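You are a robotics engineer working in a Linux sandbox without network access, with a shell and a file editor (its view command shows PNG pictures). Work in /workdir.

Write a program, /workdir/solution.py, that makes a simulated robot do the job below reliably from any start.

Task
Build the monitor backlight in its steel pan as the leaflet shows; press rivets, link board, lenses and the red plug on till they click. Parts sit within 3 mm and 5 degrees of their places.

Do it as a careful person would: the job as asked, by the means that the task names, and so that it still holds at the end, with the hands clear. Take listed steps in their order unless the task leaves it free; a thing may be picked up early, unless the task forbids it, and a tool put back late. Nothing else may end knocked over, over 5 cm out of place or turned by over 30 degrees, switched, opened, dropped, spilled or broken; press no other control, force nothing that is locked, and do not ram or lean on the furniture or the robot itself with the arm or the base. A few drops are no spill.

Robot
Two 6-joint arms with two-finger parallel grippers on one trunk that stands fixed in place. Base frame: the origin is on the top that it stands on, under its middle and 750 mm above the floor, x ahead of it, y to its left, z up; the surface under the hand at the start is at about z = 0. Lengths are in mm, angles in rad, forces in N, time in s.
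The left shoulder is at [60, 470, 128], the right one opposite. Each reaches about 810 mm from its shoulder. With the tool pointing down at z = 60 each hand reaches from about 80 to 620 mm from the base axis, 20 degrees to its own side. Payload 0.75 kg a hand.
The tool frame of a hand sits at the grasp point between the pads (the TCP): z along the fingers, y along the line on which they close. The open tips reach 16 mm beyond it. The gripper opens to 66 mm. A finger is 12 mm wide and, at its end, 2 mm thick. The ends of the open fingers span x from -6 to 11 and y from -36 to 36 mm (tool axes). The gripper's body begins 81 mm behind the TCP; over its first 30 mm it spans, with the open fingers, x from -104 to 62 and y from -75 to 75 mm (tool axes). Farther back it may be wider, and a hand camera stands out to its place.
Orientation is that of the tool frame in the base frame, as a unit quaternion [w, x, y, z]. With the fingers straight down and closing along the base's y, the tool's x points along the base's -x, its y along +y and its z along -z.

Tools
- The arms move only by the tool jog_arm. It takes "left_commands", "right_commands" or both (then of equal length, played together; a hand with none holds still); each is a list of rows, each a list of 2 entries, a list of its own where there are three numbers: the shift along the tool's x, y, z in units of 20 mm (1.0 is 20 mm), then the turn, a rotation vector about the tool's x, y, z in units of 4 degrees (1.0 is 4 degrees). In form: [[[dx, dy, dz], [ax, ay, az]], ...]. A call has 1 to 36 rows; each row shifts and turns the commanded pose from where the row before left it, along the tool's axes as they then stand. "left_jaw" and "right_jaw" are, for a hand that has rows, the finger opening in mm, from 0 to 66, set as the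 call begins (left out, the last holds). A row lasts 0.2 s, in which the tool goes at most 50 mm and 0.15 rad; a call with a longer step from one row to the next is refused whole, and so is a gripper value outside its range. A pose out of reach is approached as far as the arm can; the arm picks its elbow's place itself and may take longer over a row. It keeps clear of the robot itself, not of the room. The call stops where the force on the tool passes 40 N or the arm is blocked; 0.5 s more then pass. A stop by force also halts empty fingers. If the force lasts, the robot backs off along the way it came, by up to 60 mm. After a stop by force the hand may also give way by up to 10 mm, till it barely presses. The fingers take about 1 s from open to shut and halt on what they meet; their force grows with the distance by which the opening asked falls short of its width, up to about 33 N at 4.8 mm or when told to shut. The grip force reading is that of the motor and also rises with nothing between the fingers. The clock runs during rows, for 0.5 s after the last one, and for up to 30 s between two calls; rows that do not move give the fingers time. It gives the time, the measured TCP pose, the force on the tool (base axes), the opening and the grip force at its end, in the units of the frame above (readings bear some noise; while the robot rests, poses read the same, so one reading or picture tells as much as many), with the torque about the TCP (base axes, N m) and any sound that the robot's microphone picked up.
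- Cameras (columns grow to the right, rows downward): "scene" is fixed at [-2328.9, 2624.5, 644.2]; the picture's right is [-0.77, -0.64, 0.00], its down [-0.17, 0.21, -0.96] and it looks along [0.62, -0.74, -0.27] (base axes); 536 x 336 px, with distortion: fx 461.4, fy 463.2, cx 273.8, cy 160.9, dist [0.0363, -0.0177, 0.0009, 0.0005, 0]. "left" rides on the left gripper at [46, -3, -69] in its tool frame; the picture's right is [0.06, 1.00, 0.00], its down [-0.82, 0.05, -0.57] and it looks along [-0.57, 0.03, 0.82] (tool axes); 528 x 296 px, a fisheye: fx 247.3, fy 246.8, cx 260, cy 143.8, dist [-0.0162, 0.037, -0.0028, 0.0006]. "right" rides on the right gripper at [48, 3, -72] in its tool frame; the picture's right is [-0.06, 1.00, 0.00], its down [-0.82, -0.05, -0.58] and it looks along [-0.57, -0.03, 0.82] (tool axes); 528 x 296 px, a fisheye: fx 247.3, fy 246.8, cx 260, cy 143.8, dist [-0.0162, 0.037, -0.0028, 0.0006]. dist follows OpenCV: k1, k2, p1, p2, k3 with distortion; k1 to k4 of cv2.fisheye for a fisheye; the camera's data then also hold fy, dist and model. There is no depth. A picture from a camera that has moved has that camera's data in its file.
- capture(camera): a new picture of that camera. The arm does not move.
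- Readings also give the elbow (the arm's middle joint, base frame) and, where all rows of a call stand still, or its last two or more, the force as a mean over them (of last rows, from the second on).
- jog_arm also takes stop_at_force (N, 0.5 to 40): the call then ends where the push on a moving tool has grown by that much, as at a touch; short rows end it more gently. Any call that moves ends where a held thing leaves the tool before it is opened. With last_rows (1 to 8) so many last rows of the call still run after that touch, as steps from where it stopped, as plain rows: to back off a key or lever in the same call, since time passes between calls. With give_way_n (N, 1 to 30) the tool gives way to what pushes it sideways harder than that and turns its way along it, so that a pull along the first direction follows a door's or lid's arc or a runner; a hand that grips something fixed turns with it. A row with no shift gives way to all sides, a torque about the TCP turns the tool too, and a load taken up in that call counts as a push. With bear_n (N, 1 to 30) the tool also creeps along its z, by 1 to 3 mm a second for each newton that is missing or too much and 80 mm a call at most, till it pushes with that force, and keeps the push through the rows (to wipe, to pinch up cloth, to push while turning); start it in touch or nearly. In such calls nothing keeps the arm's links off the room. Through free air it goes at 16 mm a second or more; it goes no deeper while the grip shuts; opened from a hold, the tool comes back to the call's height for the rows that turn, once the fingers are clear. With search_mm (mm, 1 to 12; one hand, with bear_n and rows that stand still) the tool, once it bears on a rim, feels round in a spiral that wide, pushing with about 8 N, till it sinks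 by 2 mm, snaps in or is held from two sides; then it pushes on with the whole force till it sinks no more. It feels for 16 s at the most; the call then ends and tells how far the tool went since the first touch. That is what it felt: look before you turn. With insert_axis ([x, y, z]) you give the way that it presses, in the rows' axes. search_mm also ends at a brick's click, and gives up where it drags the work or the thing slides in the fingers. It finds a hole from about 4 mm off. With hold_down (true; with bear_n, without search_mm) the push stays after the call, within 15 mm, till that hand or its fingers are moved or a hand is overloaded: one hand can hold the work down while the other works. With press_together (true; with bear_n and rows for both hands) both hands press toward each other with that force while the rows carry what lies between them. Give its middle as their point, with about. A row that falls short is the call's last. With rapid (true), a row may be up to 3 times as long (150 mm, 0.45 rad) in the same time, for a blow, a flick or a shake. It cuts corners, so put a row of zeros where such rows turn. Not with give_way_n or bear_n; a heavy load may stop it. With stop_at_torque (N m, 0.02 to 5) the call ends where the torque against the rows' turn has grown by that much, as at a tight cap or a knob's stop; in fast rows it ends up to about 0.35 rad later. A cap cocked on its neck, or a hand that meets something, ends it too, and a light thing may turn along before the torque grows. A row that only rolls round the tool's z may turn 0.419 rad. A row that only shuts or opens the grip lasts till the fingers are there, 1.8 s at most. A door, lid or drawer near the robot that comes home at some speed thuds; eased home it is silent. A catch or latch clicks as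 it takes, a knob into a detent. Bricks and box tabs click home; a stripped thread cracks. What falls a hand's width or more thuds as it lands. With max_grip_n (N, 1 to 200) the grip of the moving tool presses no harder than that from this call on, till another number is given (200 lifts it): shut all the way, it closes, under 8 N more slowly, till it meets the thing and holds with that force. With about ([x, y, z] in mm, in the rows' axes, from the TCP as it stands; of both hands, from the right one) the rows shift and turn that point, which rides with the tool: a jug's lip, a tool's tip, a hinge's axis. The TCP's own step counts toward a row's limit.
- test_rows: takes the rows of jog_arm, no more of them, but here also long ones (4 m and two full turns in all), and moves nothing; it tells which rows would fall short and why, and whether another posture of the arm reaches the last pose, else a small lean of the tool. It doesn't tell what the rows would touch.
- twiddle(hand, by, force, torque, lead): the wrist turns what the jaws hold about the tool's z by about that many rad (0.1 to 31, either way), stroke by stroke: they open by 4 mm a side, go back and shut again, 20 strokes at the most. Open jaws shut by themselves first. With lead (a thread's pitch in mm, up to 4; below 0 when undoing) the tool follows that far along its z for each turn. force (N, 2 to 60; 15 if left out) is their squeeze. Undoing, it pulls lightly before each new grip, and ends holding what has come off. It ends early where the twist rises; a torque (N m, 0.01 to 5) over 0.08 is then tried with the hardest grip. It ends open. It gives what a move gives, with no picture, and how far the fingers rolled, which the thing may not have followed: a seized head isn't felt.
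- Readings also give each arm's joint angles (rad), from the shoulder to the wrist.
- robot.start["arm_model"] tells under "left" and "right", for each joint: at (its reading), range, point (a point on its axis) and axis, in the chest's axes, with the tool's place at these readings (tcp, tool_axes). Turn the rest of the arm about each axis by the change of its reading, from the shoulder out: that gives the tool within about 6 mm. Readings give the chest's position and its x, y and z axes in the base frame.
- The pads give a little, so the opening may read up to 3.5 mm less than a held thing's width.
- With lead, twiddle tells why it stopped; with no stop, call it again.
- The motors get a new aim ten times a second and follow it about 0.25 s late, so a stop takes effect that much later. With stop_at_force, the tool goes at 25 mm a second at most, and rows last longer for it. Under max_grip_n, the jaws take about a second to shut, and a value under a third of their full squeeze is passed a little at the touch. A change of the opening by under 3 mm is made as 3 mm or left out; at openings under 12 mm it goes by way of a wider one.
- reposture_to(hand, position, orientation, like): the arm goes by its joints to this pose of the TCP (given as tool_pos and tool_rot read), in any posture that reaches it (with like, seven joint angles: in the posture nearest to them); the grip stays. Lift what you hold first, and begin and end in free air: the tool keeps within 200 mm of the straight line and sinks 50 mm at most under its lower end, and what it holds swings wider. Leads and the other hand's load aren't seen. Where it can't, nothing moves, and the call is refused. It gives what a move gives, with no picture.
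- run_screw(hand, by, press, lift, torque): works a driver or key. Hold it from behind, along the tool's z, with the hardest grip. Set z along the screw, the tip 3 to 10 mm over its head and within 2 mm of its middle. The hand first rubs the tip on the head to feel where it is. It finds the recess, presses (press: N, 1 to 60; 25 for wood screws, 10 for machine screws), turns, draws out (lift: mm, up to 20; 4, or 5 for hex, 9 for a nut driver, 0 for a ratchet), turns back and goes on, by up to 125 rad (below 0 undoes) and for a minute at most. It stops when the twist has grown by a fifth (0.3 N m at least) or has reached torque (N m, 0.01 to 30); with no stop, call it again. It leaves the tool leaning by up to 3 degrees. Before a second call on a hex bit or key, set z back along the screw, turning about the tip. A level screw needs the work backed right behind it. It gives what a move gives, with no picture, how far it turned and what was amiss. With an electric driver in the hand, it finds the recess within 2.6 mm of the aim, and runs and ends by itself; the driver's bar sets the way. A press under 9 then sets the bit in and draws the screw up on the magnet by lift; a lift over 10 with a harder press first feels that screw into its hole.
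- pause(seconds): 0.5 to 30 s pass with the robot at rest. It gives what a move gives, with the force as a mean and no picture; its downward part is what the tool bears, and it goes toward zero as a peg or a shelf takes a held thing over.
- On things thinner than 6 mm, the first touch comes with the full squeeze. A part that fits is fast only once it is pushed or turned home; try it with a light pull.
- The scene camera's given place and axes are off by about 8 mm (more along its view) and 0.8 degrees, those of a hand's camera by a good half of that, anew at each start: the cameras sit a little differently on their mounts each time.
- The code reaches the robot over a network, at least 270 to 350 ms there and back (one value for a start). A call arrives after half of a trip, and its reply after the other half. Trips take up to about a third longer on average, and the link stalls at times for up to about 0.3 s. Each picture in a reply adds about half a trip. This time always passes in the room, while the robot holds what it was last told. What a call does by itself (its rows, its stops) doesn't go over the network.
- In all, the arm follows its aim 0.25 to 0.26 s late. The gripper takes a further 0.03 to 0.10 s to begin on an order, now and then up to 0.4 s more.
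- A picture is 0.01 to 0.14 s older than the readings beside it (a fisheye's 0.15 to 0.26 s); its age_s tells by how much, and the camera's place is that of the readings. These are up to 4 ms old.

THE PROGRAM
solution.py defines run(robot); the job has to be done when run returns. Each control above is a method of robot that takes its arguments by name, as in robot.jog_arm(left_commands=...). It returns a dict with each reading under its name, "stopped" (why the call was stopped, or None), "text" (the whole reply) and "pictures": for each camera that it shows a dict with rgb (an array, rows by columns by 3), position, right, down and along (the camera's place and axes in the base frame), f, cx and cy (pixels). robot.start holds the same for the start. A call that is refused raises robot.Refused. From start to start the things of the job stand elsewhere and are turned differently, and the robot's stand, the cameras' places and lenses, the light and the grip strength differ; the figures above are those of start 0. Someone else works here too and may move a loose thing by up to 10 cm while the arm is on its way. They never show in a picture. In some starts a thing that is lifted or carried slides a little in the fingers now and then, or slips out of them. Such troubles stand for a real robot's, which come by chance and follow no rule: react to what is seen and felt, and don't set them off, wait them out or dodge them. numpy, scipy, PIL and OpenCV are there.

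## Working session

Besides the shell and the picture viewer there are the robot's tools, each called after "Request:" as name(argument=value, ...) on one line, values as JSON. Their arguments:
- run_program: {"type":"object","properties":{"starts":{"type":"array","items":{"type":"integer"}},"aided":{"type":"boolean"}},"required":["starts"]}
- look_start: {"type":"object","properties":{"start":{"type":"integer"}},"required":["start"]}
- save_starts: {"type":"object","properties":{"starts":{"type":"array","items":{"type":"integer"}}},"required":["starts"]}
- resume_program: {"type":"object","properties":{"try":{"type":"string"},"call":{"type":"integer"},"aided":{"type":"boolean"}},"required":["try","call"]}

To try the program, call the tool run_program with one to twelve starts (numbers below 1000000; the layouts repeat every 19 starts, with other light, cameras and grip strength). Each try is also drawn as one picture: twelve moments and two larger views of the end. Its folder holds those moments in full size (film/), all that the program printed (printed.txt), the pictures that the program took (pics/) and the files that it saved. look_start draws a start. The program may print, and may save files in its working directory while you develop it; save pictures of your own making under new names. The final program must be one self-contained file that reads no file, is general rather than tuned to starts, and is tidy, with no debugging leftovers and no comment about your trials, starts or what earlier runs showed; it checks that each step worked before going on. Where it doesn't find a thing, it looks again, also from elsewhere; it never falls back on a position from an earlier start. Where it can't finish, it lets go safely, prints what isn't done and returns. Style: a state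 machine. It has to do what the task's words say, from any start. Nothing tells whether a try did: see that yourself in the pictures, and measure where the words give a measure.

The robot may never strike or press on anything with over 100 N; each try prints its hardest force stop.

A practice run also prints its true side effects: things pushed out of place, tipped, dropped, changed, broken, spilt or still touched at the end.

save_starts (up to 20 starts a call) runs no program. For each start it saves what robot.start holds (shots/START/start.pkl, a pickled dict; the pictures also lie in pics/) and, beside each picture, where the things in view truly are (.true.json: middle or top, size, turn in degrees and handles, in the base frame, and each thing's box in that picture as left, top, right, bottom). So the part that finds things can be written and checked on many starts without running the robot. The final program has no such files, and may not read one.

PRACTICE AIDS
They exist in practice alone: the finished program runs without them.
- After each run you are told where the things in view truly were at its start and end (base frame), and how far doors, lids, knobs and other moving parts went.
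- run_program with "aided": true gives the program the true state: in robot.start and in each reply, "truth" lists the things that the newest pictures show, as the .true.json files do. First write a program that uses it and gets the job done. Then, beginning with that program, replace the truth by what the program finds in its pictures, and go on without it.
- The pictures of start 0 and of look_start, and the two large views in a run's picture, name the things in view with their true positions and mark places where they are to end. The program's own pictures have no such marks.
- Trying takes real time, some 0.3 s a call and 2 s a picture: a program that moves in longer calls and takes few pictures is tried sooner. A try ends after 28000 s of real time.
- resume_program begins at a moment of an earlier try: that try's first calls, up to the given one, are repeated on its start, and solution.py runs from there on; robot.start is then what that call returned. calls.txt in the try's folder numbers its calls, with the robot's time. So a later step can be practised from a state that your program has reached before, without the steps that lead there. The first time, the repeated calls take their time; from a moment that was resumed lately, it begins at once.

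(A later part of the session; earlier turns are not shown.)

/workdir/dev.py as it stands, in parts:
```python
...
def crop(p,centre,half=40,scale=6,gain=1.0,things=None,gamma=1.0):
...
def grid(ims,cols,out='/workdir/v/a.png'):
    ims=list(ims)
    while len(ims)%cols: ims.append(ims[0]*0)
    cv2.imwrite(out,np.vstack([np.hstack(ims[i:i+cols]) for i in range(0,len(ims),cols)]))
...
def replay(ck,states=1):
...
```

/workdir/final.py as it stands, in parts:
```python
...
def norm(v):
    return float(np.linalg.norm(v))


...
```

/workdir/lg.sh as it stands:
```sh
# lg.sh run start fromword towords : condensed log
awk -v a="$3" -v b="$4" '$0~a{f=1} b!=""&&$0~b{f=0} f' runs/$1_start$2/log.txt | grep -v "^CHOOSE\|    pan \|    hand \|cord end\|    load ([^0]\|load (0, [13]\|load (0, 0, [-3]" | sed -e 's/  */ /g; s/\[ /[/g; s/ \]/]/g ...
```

```bash
cd /workdir; cat src/i_find.py
```

```text
from h_plan import *
# ---------------------------------------------------------------- finding parts in pictures

TO_HUE = np.array([[0.33, 0.42, 0.25], [-1.0, 1.0, 0.0], [-0.5, -0.5, 1.0]])     # brightness, green, blue
LOOKS = {   # paint, how far its brightness and its hue may stray, and the length and width that it covers
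    BAR: ("white", 0.2, 0.05, 196, 14), RIVET: ("black", 0.25, 0.06, 9, 9), LINK: ("green", 0.45, 0.2, 86, 10),
    LENS: ("lens", 0.25, 0.04, 13, 13), PLUG: ("red", 0.45, 0.25, 11, 11),
}
HOLDERS = {RIVET: [pose((*spot, HOLDER_TOP)) for spot in RIVET_HOLDERS],
           PLUG: [pose((*PLUG_HOLDER, HOLDER_TOP), about(2, np.pi / 2))]}
NEARBY = 24.0           # how far from its last known place a close look finds a part


def hues(rgb):
    return np.log(np.maximum(rgb, 0) + 12) @ TO_HUE.T


def stencil(length, width, turn, step):
    """Weights that average over an oblong, or over a disc if it is as wide as long."""
    x = np.arange(-int(length / 2 / step) - 1, int(length / 2 / step) + 2) * step
    along, across = x[:, None] * np.cos(turn) + x * np.sin(turn), x * np.cos(turn) - x[:, None] * np.sin(turn)
    inside = (length / 2 - np.hypot(along, across) if length == width
              else np.minimum(length / 2 - np.abs(along), width / 2 - np.abs(across)))
    weights = np.clip(inside / step + 0.5, 0, 1)
    return weights / weights.sum()


class Traces:
    """How much each spot of the table looks like each kind of part, rather than like what is known to be there."""
    STEP = 2.0

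    def __init__(self, pictures, things, floor):
        self.pictures, self.things, self.ground = pictures, things, Ground(things)
        xs, ys = np.arange(-250, 251, self.STEP), np.arange(-530, 361, self.STEP)
        self.points = np.stack(np.broadcast_arrays(xs[:, None], ys, 0.0), -1)
        self.open = (floor.height(self.points) < 25) & (self.ground.height(self.points, 4) < 24.5)
        self.points[..., 2] = np.minimum(self.ground.height(self.points), 10.5) + 5
        self.weight = np.zeros(self.open.shape, np.float32)
        self.votes = {kind: np.zeros_like(self.weight) for kind in LOOKS}
        for picture in pictures:
            self.add(picture, things)

    def add(self, picture, things):
        to, pixels = self.points - picture.frame[:3, 3], picture.project(self.points)
        distance = np.linalg.norm(to, axis=-1)
        steepness = -to[..., 2] / distance
        seen = picture.inside(pixels, 4) & (steepness > 0.55) & (distance < 380) & self.open
        paint, up = np.zeros(seen.shape, np.uint8), np.ones(seen.shape)
        _, _, paint[seen], up[seen] = cast(picture.frame[:3, 3], unit(to[seen]), things + picture.riders())
        seen &= cv2.dilate(np.uint8(paint == PAINT_NAMES.index("finger")), np.ones((5, 5))) == 0
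        seen &= (paint != PAINT_NAMES.index("steel")) | (up > 0.5)          # the pan's walls are mirrors
        if not seen.any():
            return
        colour = hues(picture.sample(pixels, picture.rgb))
        known = hues(PAINT_RGB[paint] * (0.6 + 0.4 * np.clip(up, 0, 1))[..., None])
        light = np.median((colour - known)[seen], 0)
        for number in np.unique(paint[seen]):
            mine = seen & (paint == number)
            if mine.sum() > 1500:
                known[mine] += np.median((colour - known)[mine], 0) - light
        uneven = np.where(seen[..., None], colour - known - light, np.indices(seen.shape).sum(0)[..., None] % 2 * 2 - 1)
        colour -= light + (cv2.medianBlur(np.uint8(np.clip(uneven * 150 + 128.5, 0, 255)), 25) - 128.0) / 150
        low, high = (f(known, np.ones((3, 3))) for f in (cv2.erode, cv2.dilate))
        strange = np.sum(((colour - np.clip(colour, low, high)) / (0.15, 0.03, 0.04)) ** 2, -1)
        weight = seen * steepness ** 2 * (200 / np.maximum(distance, 150)) ** 2
        self.weight += weight
        for kind, (name, shade, tinge, _, _) in LOOKS.items():
            unlike = np.sum(((colour - hues(np.array(PAINTS[name][:3]))) / (shade, tinge, 1.5 * tinge)) ** 2, -1)
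            self.votes[kind] += weight * np.clip((np.minimum(strange, 14) - unlike) / 6, 0, 1)

    def peaks(self, kind, most, around):
        """The likeliest places of this kind of part, as (score, middle, heading of its length)."""
        length, width = LOOKS[kind][3:]
        turns = np.arange(36) * np.pi / 36 if length > width else [0.0]
        share = self.votes[kind] / (self.weight + 0.1)
        scores = np.array([cv2.filter2D(share, -1, stencil(length, width, turn, self.STEP)) for turn in turns])
        if kind is RIVET:                       # unlike a shadow, it has nothing as dark around it
            wide, narrow = (cv2.filter2D(share, -1, stencil(size, size, 0, self.STEP)) for size in (34, 20))
            scores -= 3.06 * wide - 1.06 * narrow
        best, found = scores.max(0), []
        if around is not None:
            best = best * (np.linalg.norm((self.points - around)[..., :2], axis=-1) < NEARBY)
        for _ in range(most):
            cell = np.unravel_index(best.argmax(), best.shape)
            turn, to = turns[scores[(slice(None), *cell)].argmax()], self.points - self.points[cell]
            top = (best > 0.93 * best[cell]) & (np.linalg.norm(to, axis=-1) < 6)
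            found.append((best[cell], self.points[top].mean(0) if top.any() else self.points[cell], turn))
            along, across, _ = np.moveaxis(np.abs(to @ about(2, turn)), -1, 0)
            best = np.where((along < length + 2) & (across < width + 2 + 0.1 * length), 0, best)
        return found

    def sightings(self, kind, most, sockets, last=None):
        """Poses that such a part may have, as (merit, pose).

        It may lie loose or stand in one of the sockets. With its last known pose, only what is near that counts.
        """
        around = None if last is None else apply(last, kind.middle)
        leads = [(score, middle, guesses_for(kind, middle, self.ground, heading))
                 for score, middle, heading in self.peaks(kind, most, around) if score > 0.3]
        expected = [place for place in sockets if last is None or norm(apply(place, kind.middle) - around) < NEARBY]
        for place in expected + ([] if last is None else [last]):
            middle = apply(place, kind.middle)
            near = [guesses for _, spot, guesses in leads if norm((spot - middle)[:2]) < 10]
            if near:
                near[0].append(place)
            else:
                leads.append((0.0, middle, [place]))
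        found = []
        for score, middle, guesses in leads:
            views = best_views(self.pictures, middle, 3)
            for end in apply(guesses[0], [(0, -90, 3), (0, 90, 3)]) if kind is BAR else ():
                views += [view for view in best_views(self.pictures, end, 1) if view not in views]
            if views:
                fitness, place = self.locate(kind, guesses, views, expected)
                found.append((max(score, 0.45) + fitness, cord_end(place, views) if kind is PLUG else place))
                note("seen", kind.name, apply(place, kind.middle), score, fitness, place[:3, 2])
        return found

    def locate(self, kind, guesses, views, sockets):
        """Tries all guesses roughly and the best ones closely. Gives how well the best pose fits, and that pose."""
        def rated(guess, **options):
            place, fit = refine(kind, guess, views, self.things, **options)
            points = apply(place, kind.points)
            amiss = max(self.ground.gap(points, 2), -self.ground.gap(points, -2))       # it hovers or is sunk
            if any(norm(place[:3, 3] - s[:3, 3]) < 2 + kind.engaged and place[2, 2] > 0.9 for s in sockets):
                amiss = 0
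            return fit.support - min(0.08 * max(amiss - 1, 0), 0.4) - clashes(kind, place, views, self.things), place
        rough = [rated(guess, sigma=(3, 3, 1, 0.1, 0.1, 0.25), stages=((2, 5), (1, 3)), most=120) for guess in guesses]
        return max((rated(place) for _, place in sorted(rough, key=merit_of, reverse=True)[:5]), key=merit_of)


def clashes(kind, place, pictures, others):
    """The share of a part's surface for which the pictures show quite another colour."""
    inner = apply(place, np.vstack([s.centre + share * (s.points - s.centre) for s in kind.solids for share in (0.4, 0.7)]))
    wrong = [False]
    for picture in pictures:
        eye, pixels = picture.frame[:3, 3], picture.project(inner)
        _, label, paint, _ = cast(eye, unit(inner - eye), [(kind.solids, place)] + others + picture.riders())
        unlike = np.abs(hues(picture.sample(pixels[None], picture.rgb)[0]) - hues(PAINT_RGB[paint]) + (0.1, 0, 0))
        wrong += list((unlike > (1.0, 0.45, 0.6)).any(1)[picture.inside(pixels) & (label // 100000 == 1)])
    return np.mean(wrong)


def dropped(kind, place, ground):
    """The pose lowered onto the ground, and tipped as far as that lets it sink."""
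    middle = apply(place, kind.middle)
    tips = np.array([0, 1, 2, 3.5, 5, 7, 10, 14, 18, 23, 28, 32, 36, 40, 44]) * DEG
    ways = about(2, np.arange(8) * np.pi / 4)[:, None]
    turns = (ways @ about(0, tips) @ np.swapaxes(ways, -1, -2)).reshape(-1, 3, 3)
    places = pose(middle, turns) @ pose(-middle) @ place
    gaps = ground.gap(spread_out(places, kind.points), 0)
    best = np.argmax(gaps - 1.5 * np.tile(tips, 8))
    return shifted(places[best], -gaps[best] * EZ)


def guesses_for(kind, middle, ground, heading=0.0):
    """The ways in which a part may lie with its middle about here; the heading is that of a long part."""
    guesses = []
    for rest in kind.rests:
        level = abs(rest[2, 2]) > 0.9
        if kind is BAR:
            turns = [heading - np.pi / 2, heading + np.pi / 2]
        elif kind is LINK:
            turns = [heading, heading + np.pi][:2 - level]
        else:
            turns = [0] if level and not kind.turns else np.arange(12) * np.pi / 6
        for slide in (-12, -6, 0, 6, 12) if kind is BAR else (0,):
            spot = (middle[0] + slide * np.cos(heading), middle[1] + slide * np.sin(heading), 0)
            guesses += [dropped(kind, pose(spot, about(2, turn)) @ rest, ground) for turn in turns]
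    return guesses


def refine(kind, place, pictures, others, sigma=(1.5, 1.5, 0.7, 0.05, 0.05, 0.1), stages=((1, 3), (1, 2)), most=300):
    """The pose near this one that fits the pictures best, and that fit."""
    fit = Fit(pictures, [(kind.solids, place)], others, pose(apply(place, kind.middle)), sigma, stages, 2.5, most)
    return fit.motion @ place, fit


def best_views(pictures, point, count):
    """The pictures that show a point best."""
    rated = []
    for picture in pictures:
        around, eye = point + 9 * np.r_[np.eye(3)[:2], -np.eye(3)[:2]], picture.frame[:3, 3]
        if picture.inside(picture.project(around), 6).all() and not cast(eye, unit(around - eye), picture.riders())[0].any():
            rated.append(((eye - point)[2] ** 0.5 / norm(eye - point) ** 1.5, len(rated), picture))
    return [picture for _, _, picture in sorted(rated, reverse=True)[:count]]


def reddish(picture, points):
    """Whether the picture shows the cord's red at these points, which come in rows and columns."""
    pixels = picture.project(points)
    return (hues(picture.sample(pixels, picture.rgb))[..., 1] < -0.65) & picture.inside(pixels)


def cord_end(place, pictures):
    """The plug's pose, turned so that its x points to the end from which the cord leaves."""
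    ends, shares = (place, place @ turned(2, np.pi)), []
    for end in ends:
        points = apply(end, [(x, y, 6.35) for x in (10.5, 12, 13.5, 15) for y in (-0.8, 0.8)])
        red = [0.5]
        for picture in pictures:
            eye = picture.frame[:3, 3]
            clear = cast(eye, unit(points - eye), [(PLUG.solids, place)] + picture.riders())[0] == 0
            red += list(reddish(picture, points[None])[0, clear])
        shares.append(np.mean(red))
    note("cord end", shares)
    return ends[np.argmax(shares)]


def cord_near(part, pictures):
    """The ground that the cord makes around a part: all that is red in every picture, and not the part's own."""
    xs, ys = (np.arange(-40, 41) + round(part.middle[k]) for k in (0, 1))
    cord = Ground()
    for z in np.arange(2.0, 36, 2):
        points = np.stack(np.broadcast_arrays(xs[:, None], ys, z), -1)
        red = np.all([reddish(picture, points) for picture in pictures], 0)
        for solid in part.kind.solids if part.kind is PLUG else ():
            red &= solid.distance(apply(inv(part.place), points)) > 4
        cells = np.clip(points[red, :2].astype(int) - cord.CORNER, 0, cord.SIZE - 1)
        cord.heights[cells[:, 0], cells[:, 1]] = z
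    return cord
```

```bash
cd /workdir; awk '/^INSPECT plug/{f=1} f' runs/029_start57/log.txt | sed -e 's/  */ /g' | head -75 | cut -c1-170; sed -n 150,200p dev.py; cat t32.py
```

```text
INSPECT plug n=761 t=1454.4
 cord end [np.float64(0.6785714285714286), np.float64(0.041666666666666664)]
 seen plug [ 52.21 139.64 14.03] 0.97 0.83 [ 0.03 -1. 0.08]
 cord end [np.float64(0.07142857142857142), np.float64(0.4166666666666667)]
 seen plug [ 32.17 138.06 15.65] 0.74 -0.12 [0.75 0.42 0.52]
 belief [ 52.2 139.6 14. ] tilt 86 truth [-0.2 0.4 -1. ] 90 cpu 3.0
GRASP plug n=767 t=1465.9
 plan left False 11.93 [16, 20] 30.8 [117.95 40. 12.5 ]
 pre 0.84 81 [ 0.13 -0.05 -0.11]
 at [ 0.78 -0.74 2.71]
 at [-0.38 0.57 -0.49]
 grip 16.9 17.8
LAY plug n=779 t=1489.2
 laid [1.9 0.75 0.13]
INSPECT plug n=789 t=1505.8
 cord end [np.float64(0.029411764705882353), np.float64(0.15625)]
 seen plug [121.74 44.42 16. ] 0.96 0.01 [-0.99 -0.12 -0.04]
 cord end [np.float64(0.6071428571428571), np.float64(0.045454545454545456)]
 seen plug [132.2 42.22 12.64] 0.8 -0.1 [-0.8 0.58 -0.12]
 belief [121.7 44.4 16. ] tilt 93 truth [ 3.3 -0.4 -2. ] 65 cpu 3.1
GRASP plug n=793 t=1515.9
 plan left False 10.69 [-33, -30] 30.8 [117.95 145. 12.5 ]
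 pre 0.4 120 [ 0.19 0.09 -0.14]
 at [ 0.58 -0.74 2.79]
 at [-1.25 0.22 2.01]
 at [ 1.38 -0.74 3.48]
 grip 31.0 17.8
INSPECT plug n=809 t=1546.6
 cord end [np.float64(0.38235294117647056), np.float64(0.029411764705882353)]
 seen plug [123.36 44.32 13.03] 0.97 -0.03 [-0.85 0.52 0.07]
 cord end [np.float64(0.3235294117647059), np.float64(0.5)]
 seen plug [122.65 63.17 12.68] 0.45 -0.58 [ 0.64 -0.76 -0.04]
 belief [123.4 44.3 13. ] tilt 86 truth [ 1.6 -0.3 1. ] 65 cpu 2.9
GRASP plug n=813 t=1556.0
 plan left True 5.27 [36, -50] 30.8 [-0.29 91.82 35.07]
 pre 0.17 108 [-0.18 0.3 -0. ]
INSPECT plug n=818 t=1566.4
 cord end [np.float64(0.17857142857142858), np.float64(0.2777777777777778)]
 seen plug [124.52 43.93 13.8 ] 0.96 0.21 [-0.97 -0.19 0.12]
 cord end [np.float64(0.17857142857142858), np.float64(0.03333333333333333)]
 seen plug [134.07 43.62 13.71] 0.7 -0.16 [-0.97 0.04 -0.23]
 belief [124.5 43.9 13.8] tilt 83 truth [0.5 0.1 0.2] 65 cpu 2.9
GRASP plug n=822 t=1578.1
 plan left True 5.01 [33, -50] 30.8 [-0.29 91.82 35.07]
 pre 0.23 102 [0.11 0.81 0.01]
INSPECT plug n=827 t=1592.3
 cord end [np.float64(0.6538461538461539), np.float64(0.96875)]
 seen plug [125.31 43.91 14.76] 0.96 0.21 [-1. 0.06 0.05]
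 cord end [np.float64(0.03333333333333333), np.float64(0.19230769230769232)]
 seen plug [134.07 43.37 13.52] 0.65 -0.13 [-0.98 0.04 -0.18]
 belief [125.3 43.9 14.8] tilt 87 truth [-0.3 0.1 -0.8] 65 cpu 2.7
GRASP plug n=831 t=1602.7
 plan right True 5.68 [-47, 40] 30.8 [-0.29 91.82 35.07]
 pre 0.47 98 [ 0.08 0.34 -0.1 ]
 at [-0.38 0.47 0.69]
 grip 16.9 17.8
ALIGN plug n=842 t=1627.0
 watch 3.4 62.96 0.0 180 [ 0.15 -0.87 -0.47] 0.29
 load (0, 0, 0) 0.38 199 [-0.37 -0.29 0.74] [ -0.01 -14.02 -1.39] [0.12 0.07 0.14]
 load (3, 0, 0) 0.46 194 [-1.73 -0.67 -0.88] [1. 2.07 0.66] [0.09 0.1 0.1 ]
 load (-3, 0, 0) 0.45 177 [-0.22 -0.45 -1.34] [ 0.95 6.24 -1.03] [0.1 0.07 0.12]
 load (0, 3, 0) 0.37 180 [-0.7 -0.31 0.83] [ 0.18 0.16 -0.34] [0.14 0.1 0.16]
 load (0, 0, 3) 0.42 189 [ 0.73 -0.66 -0.69] [ 1.35 -5.35 0.44] [0.11 0.08 0.09]
 load (0, 0, -3) 0.54 213 [ 1.48 -0.49 -1.29] [ 0.63 -18.68 -1.81] [0.09 0.07 0.11]
 load (0, 1, 7) 0.53 190 [ 1.13 -0.62 -0.69] [ 2.24 -7.54 0.84] [0.08 0.08 0.09]
 load (0, 1, -7) 0.45 210 [ 1.31 -0.45 -1.97] [ 0.61 -7.95 -1.61] [0.1 0.07 0.12]
 pan 0.9 885 [ 0.03 -0.03 -0.03] [-0.37 -0.18 0.17]
 bearer 0.91 449 [-0.04 -0.07 0. ] off [-0.04 -0.07 0. ]
 hand [inf] [6.45]
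 belief [ 2.8 86.3 48. ] tilt 29 truth [ 0.2 1.7 -3. ] 19 cpu 0.9
LAY plug n=851 t=1646.3
 laid [-0.56 0.3 -0.53]
INSPECT plug n=861 t=1666.2
 cord end [np.float64(0.03333333333333333), np.float64(0.5)]
 seen plug [129.85 46.45 12.65] 0.94 0.22 [-0.62 -0.77 0.16]
        else: job=Job(robot); job.run()
    except SystemExit: pass
    except Exception: err=traceback.format_exc(); print(err)
    sys.stdout.close(); sys.stdout=out
    print(''.join(TRAIL),f'| {sum(bool(s.part) for s in job.seats)}/12',*robot.events,f'cpu {time.process_time():.0f} real {time.time()-t0:.0f}',err[-500:])
def replay(ck,states=1):
    d=os.path.dirname(ck); WHERE[0]=d; n=int(os.path.basename(ck)[2:].split('_')[0]); robot=Spy(Replay(d,n),n); job,st=load(ck,robot)
    job.seen=[]; _look=Cell.look
    def look(c,a): p=_look(c,a); job.seen.append(p); return p
    Cell.look=look
    for _ in range(states): st=getattr(job,st.name.lower())(); print('->',st)
    Cell.look=_look
    return job
from dev import *
import contextlib
ims=[]
for ck in sys.argv[1:]:
    s,n=ck.split(':'); f=f'runs/029_start{s}/ck{n}_ALIGN.pkl'
    with contextlib.redirect_stdout(io.StringIO()): job=replay(f)
    for p in job.seen:
        k=norm(p.frame[:3,3]-job.part.middle)/105
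        ims.append(crop(p,job.part.middle-(0,0,5),40/k,4*k,gamma=.6)[:318,:318])
        ims.append(crop(p,job.part.middle-(0,0,5),40/k,4*k,gamma=.6,things=[job.part.thing,job.seat.on.part.thing])[:318,:318])
grid(ims,4)
```

```bash
cd /workdir; cat > t35.py <<'E'
from dev import *
import contextlib
ims=[]
run=sys.argv[1]
for ck in sys.argv[2:]:
    s,n=ck.split(':'); f=glob.glob(f'runs/{run}_start{s}/ck{n}_*.pkl')[0]
    with contextlib.redirect_stdout(io.StringIO()): job=replay(f)
    for p in job.seen[:2]:
        k=norm(p.frame[:3,3]-job.part.middle)/105
        ims.append(crop(p,job.part.middle,64/k,2.5*k,gamma=.7)[:318,:318])
        ims.append(crop(p,job.part.middle,64/k,2.5*k,gamma=.7,things=[job.part.thing])[:318,:318])
grid(ims,4)
E
python3 t35.py 029 57:761 57:789 57:827 57:1090
```

```text
(no output)
```

View /workdir/v/a.png

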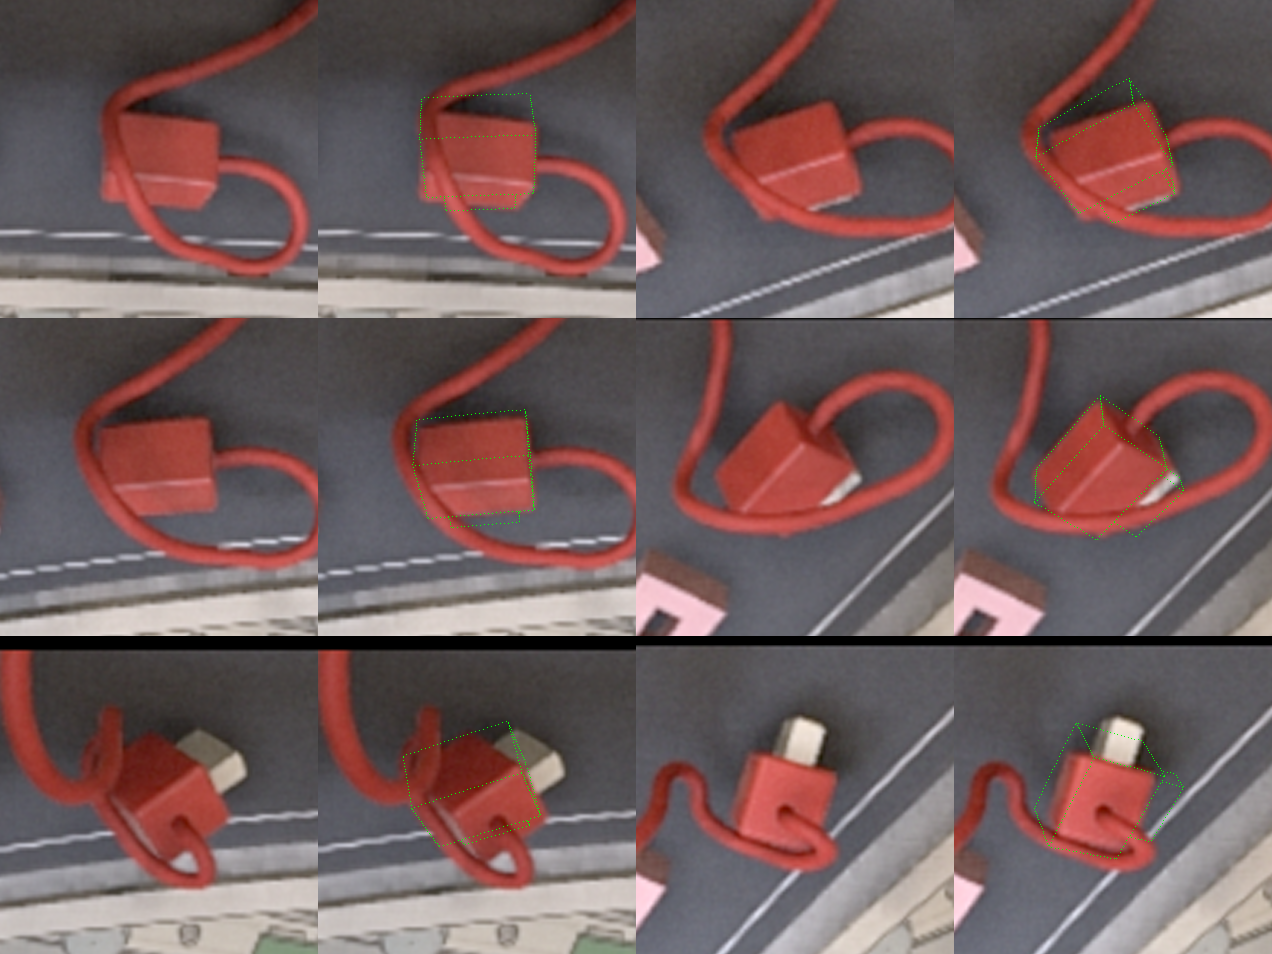

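```bash
cd /workdir; for s in 62 65 66 68 75; do echo "== $s"; awk '/^INSPECT plug/{f=1} /^AUDIT/{f=0} f' runs/029_start$s/log.txt | grep -v "cord end\|    pan \|    hand \|^CHOOSE\|    load ([^0]\|load (0, [13]\|load (0, 0, [-3]\|    seen" | sed -e 's/  */ /g; s/\[ /[/g; s/ \]/]/g; s/ cpu [0-9.]*//; s/ t=[0-9.]*//; s/ False$//; s/ plug//' | awk '/^[A-Z][A-Z]/{printf "\n%s",$0;next}{printf " |%s",$0}' | cut -c1-330; echo; done
```

```text
== 62

INSPECT n=523 | belief [131.5 113.9 13.] tilt 89 truth [-0.5 -0.9 -0.] 90
GRASP n=529 | plan right True 5.61 [39, -50] 30.8 [-0.03 91.66 34.95] | pre 0.97 95 [0.04 -0.43 -0.06] | at [0.79 0.65 0.55] | grip 16.8 17.8
ALIGN n=541 | watch 4.15 63.53 0.0 210 [0.6 -0.62 -0.5] -0.41 | load (0, 0, 0) 0.55 216 [-0.44 0.09 -0.65] [-0.09 -0.51 -0.46] [0.08 0.1 0.1] | bearer 0.75 801 [0.1 0.01 0.07] off [0.1 0.01 0.07] | belief [-1.5 90.9 48.1] tilt 0 truth [-0.5 -0.9 -1.1] 2
FIT n=550 | tap [0. 0.] [0.53 0.58 8.1] | push 16 [-0.49 0.3 5.06] | [call 555] {'heard': 'snap'} | push 23 [-0.68 -0.74 0.79] True
CHECK n=558 | belief [0.1 91.6 38.] tilt 0 truth [-1.1 -0.6 -0.] 2

== 65

INSPECT n=599 | belief [50.5 142.2 14.] tilt 89 truth [0.5 -0.2 -1.] 90
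GRASP n=605 | plan left True 4.55 [-49, 40] 26.8 [-0.93 91.99 35.29] | pre 0.97 93 [0.02 0.23 -0.21] | at [-0.01 -0.02 0.38] | grip 16.8 17.8
ALIGN n=614 | watch inf -37.63 0.0 150 [0.85 0.16 -0.5] 0.54 | load (0, 0, 0) 0.83 100 [0.61 0.06 -0.57] [0.26 -1.81 0.44] [0.11 0.07 0.26] | bearer 0.95 149 [0.02 -0.01 -0.01] off [0.02 -0.01 -0.01] | belief [-0.1 93.1 52.] tilt 2 truth [-0.9 -0.1 -1.] 1
FIT n=619 | tap [0. 0.] [0.32 -0.74 6.49] | [call 623] {'heard': 'snap'} | push 16 [-0.06 -0.75 1.07] True
CHECK n=626 | belief [-0.6 91.8 38.1] tilt 0 truth [-0.4 -0.8 -0.1] 1

== 66

INSPECT n=515 | belief [107.6 30. 13.3] tilt 90 truth [-0.6 0. -0.3] 90
GRASP n=521 | plan left True 7.04 [-50, 40] 26.8 [0.57 92.2 35.14] | pre 0.93 107 [0.17 -0.41 0.01] | at [0.61 -0.94 0.16] | grip 18.9 17.8
INSPECT n=532 | belief [108.6 28.5 13.3] tilt 90 truth [-0.6 -0.5 -0.3] 90
GRASP n=536 | plan left True 9.02 [-50, 40] 26.8 [0.57 92.2 35.14] | pre 0.95 108 [0.06 -0.2 -0.01] | at [0.28 0.67 0.45] | grip 16.6 17.8
ALIGN n=545 | watch inf -31.35 0.0 150 [0.87 0.03 -0.5] 0.52 | load (0, 0, 0) 0.83 104 [0.35 -0.04 -0.53] [0.2 -2.43 0.28] [0.1 0.09 0.22] | bearer 0.83 153 [0. 0.07 -0.01] off [0. 0.07 -0.01] | belief [1. 94.6 51.] tilt 2 truth [0. -0.6 -1.] 1
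FIT n=550 | tap [0. 0.] [-1.36 -0.74 6.51] | push 16 [-1.14 -0.85 6.2] | tap [0. 0.] [0.18 -0.24 6.49] | push 16 [-0.59 -0.52 5.72] | tap [-0.2 0.6] [0.51 1.91 7.36] | push 16 [0.53 2.09 7.15] | tap [-0.2 0.4] [-0.36 -0.16 5.8] | push 16 [-0.37 -0.29 3.57] | [call 567] {'heard': 'snap'} | push 23 [-0.69 -0.31 0.25] True
CHECK n=570 | belief [0.5 92.3 38.] tilt 0 truth [-0.5 -0.3 0.] 0

== 68

INSPECT n=717 | belief [54.9 138.8 13.2] tilt 89 truth [0.1 0.2 -0.2] 90
GRASP n=723 | plan left False 10.91 [19, 20] 30.8 [117.95 40. 12.5] | pre 0.89 87 [-0.15 0.03 -0.07] | at [-0.81 -0.63 0.63] | grip 16.9 17.8
LAY n=732 | laid [0.74 -2.76 2.25]
INSPECT n=742 | belief [110.6 35.6 13.8] tilt 88 truth [-0.6 0.4 0.2] 88
GRASP n=746 | plan right True 5.88 [-48, 40] 30.8 [-0.27 91.62 34.89] | pre 0.95 99 [1.06 0.06 0.27] | at [0.75 1.12 1.22] | at [-0.69 0.49 1.01] | grip 0.5 17.8
INSPECT n=762 | belief [119.4 32.2 14.9] tilt 90 truth [-0.4 -0.2 0.1] 90
GRASP n=766 | plan left False 11.8 [-20, -20] 30.8 [117.95 40. 12.5] | pre 0.91 128 [0.29 -0.12 -0.12] | at [1.75 0.51 2.1] | at [0.04 -1.3 2.17] | at [0.11 -1.24 1.67] | grip 30.9 17.8
INSPECT n=784 | belief [118.3 29.4 14.2] tilt 90 truth [-0.3 0.6 -0.2] 90
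GRASP n=788 | plan right True 7.17 [40, -50] 23.8 [-0.27 91.62 34.89] | pre 0.93 86 [0.12 0.1 -0.22] | at [-0.34 -0.5 1.65] | grip 16.9 17.8
ALIGN n=800 | watch 4.33 55.6 0.0 210 [0.67 -0.54 -0.5] -0.39 | load (0, 0, 0) 0.65 199 [-1.52 0.08 -0.36] [0.8 1.41 -0.2] [0.09 0.1 0.09] | bearer 0.81 776 [-0.12 -0.04 0.05] off [-0.12 -0.04 0.05] | belief [-2.4 91.9 45.9] tilt 2 truth [0.4 0.1 -0.9] 2
FIT n=809 | tap [0. 0.] [1.03 0.3 6.84] | push 16 [-0.51 -0.64 3.74] | push 23 [-0.61 -2.14 1.87] | push 13 [-0.54 -2.45 1.48] | push 32 [-0.79 -4.22 -1.54]
CHECK n=819 | after 0.4 95 [-0.3 -0.24 0.27] | belief [-0.5 91.4 37.9] tilt 0 truth [-0.5 -0.4 3.1] 5
INSPECT n=820 | belief [-0.7 90.4 41.1] tilt 8 truth [-0.3 0.6 -0.1] 5
PRESS n=824 | poke [0.5 0.43 3.99] | [call 834] {'heard': 'snap'} | poke 23 [0.67 2.54 0.63] True
CHECK n=837 | belief [-0.5 91.4 37.9] tilt 0 truth [-0.5 -0.4 0.1] 0

== 75

INSPECT n=535 | belief [112.6 76.6 13.] tilt 90 truth [-0.6 0.4 -0.] 90
GRASP n=541 | plan left False 8.81 [0, 0] 30.8 [110. 107.05 12.5] | pre 0.98 95 [-0.03 -0.25 -0.06] | at [0.26 -0.21 0.15] | grip 16.8 17.8
LAY n=550 | laid [-0.45 -0.46 0.11]
INSPECT n=560 | belief [108.4 103.8 13.8] tilt 74 truth [-0.4 0.2 0.2] 73
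GRASP n=564 | plan left True 4.09 [-34, 40] 30.8 [-0.08 91.47 34.92] | pre 0.98 83 [-0.08 -0.55 0.14] | at [-0.13 -0.84 -0.13] | grip 17.1 17.8
ALIGN n=573 | watch inf -35.2 0.3 150 [0.86 0.09 -0.5] 0.51 | load (0, 0, 0) 0.91 95 [0.14 0.04 -0.35] [0.09 -12.45 -1.84] [0.13 0.05 0.25] | bearer 0.88 128 [0.01 -0.07 -0.02] off [0.01 -0.07 -0.02] | belief [0.3 91.9 50.6] tilt 12 truth [-0.3 0.1 0.4] 14
LAY n=578 | laid [0.92 -0.42 1.15]
INSPECT n=588 | belief [102.2 104.1 12.5] tilt 93 truth [0.8 -4.1 1.5] 68
GRASP n=592 | plan left False 9.56 [-3, 0] 30.8 [110. 107.05 12.5] | pre 0.27 86 [0.17 -0.36 0.01]
INSPECT n=597 | belief [102.2 104.1 12.5] tilt 93 truth [0.8 -4.1 1.5] 68
SURVEY n=601 | parts
SURVEY n=621 | parts(103,99)
INSPECT n=661 | belief [103.3 99.6 13.5] tilt 70 truth [-0.3 0.4 0.5] 68
GRASP n=665 | plan left True 4.01 [40, -30] 30.8 [-0.12 91.38 34.89] | pre 0.86 91 [-0.39 -0.06 -0.08] | at [-0.74 0.68 0.09] | grip 17.1 17.8
ALIGN n=674 | watch 6.4 37.82 0.0 210 [-0.1 0.95 -0.31] -0.58 | load (0, 0, 0) 0.86 195 [-0.75 1.72 -1.15] [-1.45 -2.05 1.45] [0.08 0.07 0.09] | bearer 0.85 715 [-0.03 -0.05 -0.] off [-0.02 -0.12 -0.03] | belief [0.9 91.2 50.] tilt 3 truth [-1.9 1.8 -1.] 2
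FIT n=683 | tap [0. 0.] [0.84 -1.46 7.31] | push 16 [1.06 -1.27 7.13] | tap [0. 0.] [-0.12 0.27 8.15] | push 16 [-0.12 0.17 8.26] | tap [0. -0.4] [0.91 -1.12 7.16] | push 16 [1.01 -1.02 7.16] | tap [-0.4 -0.4] [-0.86 0.13 7.81] | push 16 [-0.86 0.13 7.91] | tap [0.6 0.2] [0.76 -0.41 6.92] | push 16 [1.05 -0.3 6.7]
ALIGN n=703 | watch inf -50.39 0.0 150 [0.86 0.09 -0.5] 0.24 | load (0, 0, 0) 0.82 111 [1.17 -1.22 1.68] [0.44 -2.65 -1.71] [0.13 0.05 0.25] | bearer 0.83 398 [0.05 -0.04 -0.01] off [0.03 -0.16 -0.04] | belief [-1.5 92.3 48.6] tilt 3 truth [-0.5 1.7 0.4] 2
FIT n=708 | tap [0. 0.] [0.02 0.61 6.03] | push 16 [0.02 0.51 6.13] | tap [0. -0.4] [0.02 -1.42 5.26] | push 16 [-0.23 -1.08 2.92] | [call 717] {'heard': 'snap'} | push 23 [-0.06 -0.71 -0.7] True
CHECK n=720 | belief [-0.3 92. 37.7] tilt 0 truth [-0.7 1. 0.3] 1
```

```bash
cd /workdir; cat > t36.py <<'E'
import re,glob,sys
kind=sys.argv[2]
for f in sorted(glob.glob(f'runs/{sys.argv[1]}_start*/log.txt')):
    s=f.split('start')[1].split('/')[0]; cur=None; out=''; 
    for l in open(f):
        l=re.sub(r'\[ +','[',re.sub(r' +',' ',l.strip()))
        if re.match(r'[A-Z]{3}',l):
            cur=l.split()
            if out and cur[0] not in('FIT',): print(out[:int(sys.argv[3])]); out=''
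            continue
        if not cur or cur[1]!=kind: continue
        num=lambda t:[float(v) for v in t.split()]
        br=re.findall(r'\[([^\]]*)\]',l)
        if l.startswith('plan'): lean=l.split()[1][0]+br[0].replace(' ','')
        if cur[0]=='ALIGN':
            if not out: out=f'{s} {cur[-2][2:]} {lean}'
            if l.startswith('watch'): out+=' w-' if 'inf' in l else ' W'
            if l.startswith('bearer'): out+=' off%.1f'%num(br[1])[0]
        if cur[0]=='FIT':
            if l.startswith('tap'): out+=' | %.1f,%.1f,%.1f'%tuple(num(br[1]))
            if l.startswith('push'): out+=' >%.1f%s'%(num(br[0])[2],'!' if 'True' in l else '')
E
python3 t36.py 029 rivet 200
```

```text
57 125 r2,0 w- off-0.4 | -0.8,-0.3,3.5 >2.9 >2.8 >2.9 >-0.5
57 194 r-5,10 W off-1.4 | -0.7,0.0,5.5 >5.5 | -0.1,-1.1,3.9 >2.5 >2.4 >2.5 >-1.3
57 250 r0,10 W off-1.3 | -0.8,0.4,3.7 >3.6 >3.5 >3.6 >1.5
57 310 r41,-50 w- off-0.2 | -0.5,-0.1,3.4 >3.1 >2.7 >2.8 >0.8
57 376 r-52,40 w- off-0.5 | -0.2,0.7,3.1 >0.1 >-1.4 >-1.3 >-1.7
60 148 r41,-50 w- off0.7 | 0.1,-0.3,2.5 >1.1 >-0.1!
62 146 r41,-50 W off-0.9 | -0.7,-0.0,7.9 >4.5 >1.3!
62 209 r-48,40 W off0.1 | -1.4,0.4,5.8 >5.8 | 0.4,-0.4,2.4 >0.4 >0.2 >0.3 >-0.1!
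64 130 l42,-50 W off0.7 | 0.9,-0.5,4.5 >2.0!
65 117 r-46,40 w- off0.7 | 0.3,-0.9,4.3 >-0.7 >-0.9 >-0.7 >-1.1
65 157 r43,-50 w- off0.9 | 0.6,-0.5,1.6 >-0.4!
66 127 r41,-50 w- off0.0 | 0.9,-0.0,3.4 >0.3 >-0.9!
66 183 r42,-50 w- off-0.1 | 0.6,0.2,5.7 >0.4 >-0.2 >0.1 >-0.4
68 186 r42,-50 W off-0.7
68 264 r43,-50 W off-0.7
68 296 r42,-50 W off-0.7 | 0.4,-0.4,3.8 >3.3 >1.0 >1.1 >0.4!
68 354 r-53,40 w- off1.5 | 0.9,0.1,3.6 >3.5 >-1.0 >-0.8 >-1.1
71 168 r41,-50 W off0.0 | 1.9,-1.6,8.6 >8.8 | 0.2,-0.7,8.4 >8.7 | -0.8,2.2,8.2 >2.8 >2.1!
71 206 r42,-50 w- off-0.8 | -0.2,-0.1,5.8 >5.9 | 0.8,0.7,5.5 >5.8 | 1.3,-0.1,5.5 >5.8 | -0.5,-0.1,5.8 >5.9 | 0.8,0.1,5.8 >5.8
71 231 r42,-50 w- off-0.9 | 0.3,0.2,6.9 >7.0 | -1.4,-0.7,3.9 >4.1 >3.8 >3.5 >-0.3
71 264 r-7,0 w- off-1.1 | 0.8,0.2,5.3 >5.5 | -0.3,0.5,5.2 >5.2 >5.4 | -0.7,-1.3,5.1 >5.3 >5.3 >5.2 >2.9
71 344 l-14,-20 w- off-1.2
71 349 l-14,-20 w- off-1.5
71 354 l-14,-20 w- off-1.8
71 359 l-14,-20
71 382 l-11,-10 w- off-2.6
71 387 l-11,-10 w- off-2.7 | 0.2,0.1,5.9 >5.8 | -0.1,-0.5,6.1 >6.0 | 0.1,0.6,5.8 >5.8 | -1.2,-0.5,5.9 >5.8 | -0.2,-0.1,6.0 >5.9
71 412 l-11,-10 w- off-2.7 | 0.3,-0.3,6.2 >6.1 | -0.6,0.1,6.2 >6.1 | 1.0,0.8,6.2 >6.1 | 0.6,0.1,6.1 >6.0 | -0.8,1.0,6.1 >6.0
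71 437 l-11,-10
71 465 r22,20 W off-2.6 | 3.6,-4.2,7.3 >7.4 | 0.2,0.4,7.2 >7.4 | -1.2,0.8,7.0 >7.2 | 2.5,-2.3,7.2 >7.4 | 2.3,-3.3,7.1 >7.4
71 494 r22,20 W off-2.7 | 0.3,0.7,7.4 >7.6 | -0.7,1.0,7.4 >7.5 | -0.5,-0.2,7.5 >7.7 | -0.5,0.1,7.2 >7.5 | -0.5,-1.1,7.4 >7.6
71 523 r22,20 W off-2.6 | 1.5,-2.1,7.7 >7.8 | 0.2,1.3,7.9 >8.1 | 0.2,0.1,7.6 >7.7 | -1.3,0.4,7.6 >7.7 | -0.5,0.1,7.6 >7.7
72 121 r41,-50 w- off-0.6 | 0.9,-0.1,2.8 >0.3 >-0.6!
72 174 r41,-50 w- off-1.9 | 1.9,-2.9,6.5 >6.4 | -0.7,-0.4,3.5 >3.2 >2.3 >2.2 >-0.8
72 251 r39,-50 w- off-1.4 | 0.1,-0.1,1.6 >-1.2 >-1.7 >-1.8 >-2.2
72 331 l-8,-10 w- off-1.6
72 336 l-8,-10 w- off-1.8 | -0.0,0.1,2.9 >-0.4 >-0.6 >-0.5 >-0.7
72 365 l-12,-10 w- off-2.1 | 0.7,-1.0,3.9 >-1.2 >-1.7 >-1.7 >-2.2
72 399 r8,10 w- off-2.2 | 0.1,-0.4,3.2 >0.3 >-0.0 >-0.1 >-1.9
72 442 l-46,40 W off-1.7 | 0.8,0.0,5.0 >2.4 >-2.3 >-2.4 >-6.6
72 535 r40,-50 w- off-2.1
72 540 r40,-50 w- off-2.8
72 545 r40,-50 w- off-2.8
72 550 r40,-50
72 573 r-50,40 w- off-3.4
72 578 r-50,40 w- off-3.6
72 583 r-50,40 w- off-3.5 | -0.2,-0.3,4.0 >3.9 >2.6 >1.9 >-1.8
73 120 r40,-50 W off-1.2 | 0.6,0.3,7.5 >7.5 | -0.0,-0.6,7.7 >7.6 | 0.1,0.1,7.6 >7.5 | -0.6,0.6,7.6 >7.5 | -0.5,-0.4,7.5 >7.4
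73 150 r40,-50 W off-1.8 | -0.1,0.5,7.8 >7.7 | 0.7,0.1,7.5 >7.4 | 0.2,-0.2,7.8 >7.7 | -0.1,-0.1,7.5 >7.4 | -1.2,-1.5,7.8 >7.7
73 179 r40,-50 W off-3.2 | 0.3,0.5,4.3 >4.2 >3.1 >2.7 >1.1
73 215 r8,0 w- off-3.2 | 0.6,0.9,6.0 >5.9 | 0.8,-0.1,6.0 >5.9 | 0.1,-0.1,6.1 >6.0 | -0.9,-0.5,5.9 >5.8 | 0.2,-0.2,5.8 >5.7
73 240 r8,0 w- off-3.3
73 245 r8,0 w- off-3.5
73 250 r8,0
73 346 r-48,40 w- off-3.8 | -0.4,-0.8,1.8 >1.7 >1.6 >1.6 >-6.6
73 502 r41,-50 W off-3.8 | 1.0,-1.1,5.4 >5.3 >5.2 >5.2 >0.2
73 567 r41,-50 w- off-3.4 | -0.5,-0.4,3.3 >3.2 >2.3 >1.2 >-7.2
73 619 r-49,40 w- off-4.2 | 0.1,0.6,2.8 >2.5 >2.5 >2.5 >-6.7
73 672 r-49,40 w- off-4.4 | 0.5,0.1,2.3 >1.3 >0.8 >0.8 >-4.8
74 147 r-45,40 w- off0.1 | 0.6,-0.3,3.0 >1.4 >1.2 >1.4 >0.9
74 222 r10,10 W off0.2 | 0.4,0.6,3.7 >3.5 >3.3 >3.3 >1.1
74 255 r10,10 W off-0.1 | -0.6,1.2,2.7 >1.8 >1.4 >1.5 >1.3
74 288 r9,10 W off-0.1 | 0.4,0.1,3.8 >-2.2 >-4.2 >-4.0 >-4.4
74 337 r12,10 W off0.3 | 1.1,1.1,3.8 >-1.8 >-3.7 >-3.7 >-4.0
74 373 r10,10 W off-1.9 | 0.1,-0.4,2.5 >2.1 >2.0 >2.0 >0.2
74 439 r11,10 w- off-2.0 | 1.0,0.9,2.6 >0.1 >-0.2 >-0.2 >-0.4
74 471 r11,10 w- off-2.6 | 1.1,0.5,3.9 >0.4 >-1.0 >-0.9 >-1.5
74 529 r10,10 w- off-3.6 | 1.3,0.9,5.1 >0.8 >0.6 >0.6 >0.2
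74 593 r10,10 W off-4.0 | 1.3,0.8,4.8 >1.9 >1.4 >1.5 >0.4
74 651 r10,10 W off-4.0 | 0.8,-0.1,5.9 >-0.5 >-0.6 >-0.5 >-0.9
74 684 r9,10 w- off-4.4 | 0.4,0.7,3.2 >-0.5 >-0.7 >-0.5 >-0.7
74 713 r9,10 w- off-4.5 | 0.7,0.3,6.1 >-0.1 >-0.3 >-0.2 >-0.5
74 791 r8,10 W off-2.9 | 0.1,-0.5,4.2 >2.4 >2.0 >2.1 >1.6
75 163 r42,-50 W off0.8 | 1.7,-1.4,8.2 >8.3 | 0.8,-1.1,8.2 >8.3 | 1.8,-1.4,8.2 >8.3 | -1.5,1.6,8.6 >8.7 | -0.7,1.5,8.3 >8.3
75 192 r42,-50 W off1.5 | -2.3,-0.1,7.7 >7.8 | -0.7,1.8,7.8 >0.9!
75 248 r-50,40 W off0.4 | 0.2,0.4,7.7 >7.7 | -0.1,-0.3,7.7 >7.7 | -0.9,-0.2,7.7 >7.7 | 0.5,0.3,3.9 >2.8 >2.6 >2.7 >2.5
```

```bash
cd /workdir; cat src/c_shapes.py
```

```text
from b_vision import *
# ---------------------------------------------------------------- shapes (mm)
# The kit's frame has its origin on the table under the pan's middle, x away from the robot, y to its left.

BOARD_TOP, BOARD_X, BOARD_Y = 7.0, 160.0, 320.0
RIB_X, RIB_TOP, BAR_LEVEL = 34.0, 13.8, 15.0
PIN_Y, BOSS_Y, BLADE_Y = 70.0, -88.0, 92.0
LED_YS = (46.0, -6.0, -58.0)
REST_YS, REST_TOP = (185.0, 250.0), 15.0
RIVET_HOLDERS, PLUG_HOLDER, HOLDER_TOP = ((-20.0, -250.0), (-20.0, -200.0)), (122.1, 0.0), 15.7


def kit_shape():
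    """What is fixed: table, board, the pan's jig and the holders."""
    top = BOARD_TOP
    solids = [box((-330, 600), (-600, 700), (-5, 0), "table", False),
              box((-BOARD_X, BOARD_X), (-BOARD_Y, BOARD_Y), (0, top), "board"),
              peg(140, -300, 6, top - 0.1, top + 0.2, "line"),
              box((113.1, 131.1), (-12.8, 12.8), (top, HOLDER_TOP), "pink"),
              box((119.4, 124.8), (-6.5, 6.5), (HOLDER_TOP - 0.1, HOLDER_TOP + 0.02), "hole")]
    for x, y in RIVET_HOLDERS:
        solids += [box((x - 8.8, x + 8.8), (y - 8.8, y + 8.8), (top, HOLDER_TOP), "pink"),
                   box((x - 2.4, x + 2.4), (y - 2.4, y + 2.4), (HOLDER_TOP - 0.1, HOLDER_TOP + 0.02), "hole")]
    for s in (-1, 1):
        solids += [box((s * 68.9, s * 80.7), (-91.9, 91.9), (top, 15.6), "cream"),
                   box((-50.9, 50.9), (s * 115.9, s * 127.6), (top, 15.6), "cream"),
                   box((s * 152.5, s * 153.4), (-312, 312), (top - 0.1, top + 0.02), "line"),
                   box((-152, 152), (s * 312.5, s * 313.4), (top - 0.1, top + 0.02), "line")]
        solids += [box((s * 46, s * 54), (y - 15, y + 15), (top, REST_TOP), "pink") for y in REST_YS]
    return solids


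def pan_shape():
    """The pan, which has a millimetre of play in its jig."""
    top, floor, rim = BOARD_TOP, 10.5, 18.3
    solids = [box((-67, 67), (-114, 114), (top, floor), "steel", False),
              peg(0, BLADE_Y, 3.9, floor, 18.2, "cream"), peg(0, BLADE_Y, 1.6, 18.2, 23.8, "cream"),
              box((-5.65, 5.65), (-90, -50), (floor - 0.1, floor + 0.02), "white"),
              box((54.2, 65.6), (59.3, 80.6), (floor, 25.6), "black")]
    for s in (-1, 1):
        for heights, tracked in (((floor, rim), True), ((top, floor), False)):
            solids += [box((s * 65.85, s * 68), (-115, 115), heights, "steel", tracked),
                       box((-68, 68), (s * 112.85, s * 115), heights, "steel", tracked)]
        x = s * RIB_X
        solids += [box((x - 5.5, x + 5.5), (-83, 99.4), (floor, RIB_TOP), "steel"),
                   peg(x, BOSS_Y, 5.5, floor, RIB_TOP, "steel"),
                   peg(x, BOSS_Y, 1.9, RIB_TOP - 0.1, RIB_TOP + 0.02, "hole"),
                   peg(x, PIN_Y, 1.7, RIB_TOP, 21.3, "steel")]
    return solids


def bar_shape():
    """Origin under its middle, y toward the brass blade."""
    solids = [box((-9.2, 9.2), (-100, 100), (0, 3), "white"),
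              box((-2.9, 2.9), (BLADE_Y - 1.1, BLADE_Y + 1.1), (3, 8.5), "brass")]
    solids += [peg(0, y, 2.1, 2.9, 3.02, "hole") for y in (PIN_Y, BOSS_Y)]
    for y in LED_YS:
        solids += [peg(0, y, 3.85, 3, 5.1, "white"), box((-1.6, 1.6), (y - 1.6, y + 1.6), (6, 6.12), "yellow")]
    return solids


def rivet_shape():
    """Origin under the head, z up through it."""
    return [peg(0, 0, 5.8, 0, 9, "black"), lathe(0, 0, [(1.6, -7), (2.2, -6), (2.2, 0)], "black")]


def link_shape():
    """Origin under the middle of the green board, x along it, z toward the plug's socket."""
    solids = [box((-44, 44), (-8, 8), (0, 1.9), "green"), box((-9.1, 9.1), (-5.4, 5.4), (1.9, 9.8), "cream"),
              box((-6.5, 6.5), (-2.7, 2.7), (9.7, 9.82), "hole"), peg(0, 0, 4.7, -6.9, 0, "cream")]
    return solids + [box((x - 6.1, x + 6.1), (-4.5, 4.5), (-7, 0), "cream") for x in (-RIB_X, RIB_X)]


def lens_shape():
    """Origin in the middle of its flat side, which has the hole; z toward the dome."""
    return [lathe(0, 0, [(8.4, 0), (8.4, 7.3), (7.9, 8.0), (6.5, 9.0), (3.5, 10)], "lens"),
            peg(0, 0, 4.15, -0.02, 0.1, "lens")]


def plug_shape():
    """Origin where the nose leaves the body, z away from the nose, x toward the cord."""
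    return [box((-8.9, 8.9), (-5.5, 5.5), (0, 12.7), "red"), box((-6.1, 6.1), (-2.1, 2.1), (-6.8, 0), "cream")]


def finger_shape():
    """The finger on the +y side, shut. Origin between the fingers' ends, axes those of the tool."""
    def block(profile, ys):
        return [(x, y, z) for x, z in profile for y in ys]
    waist = block(((12.8, -40), (-19.2, -40)), (3.93, 19.4))
    return [Solid(block(((4.95, 0), (-4.95, 0)), (-0.05, 1.6)) + waist, "finger"),
            Solid(waist + block(((19, -56), (-31, -71)), (5, 24)), "finger", False),
            Solid(block(((18, -54), (24, -58), (26, -64), (24, -72), (16, -100), (-30, -100), (-31, -71)), (5, 27)),
                  "finger", False),
            Solid(block(((14, -73), (-28, -73), (14, -110), (-28, -110)), (7, 42)), "finger", False)]


KIT, FINGER = kit_shape(), finger_shape()
OTHER_FINGER = [Solid(s.points * [1, -1, 1], "finger", s.tracked) for s in FINGER]


def fingers(opening):
    return [(FINGER, pose((0, opening / 2, 0))), (OTHER_FINGER, pose((0, -opening / 2, 0)))]
```

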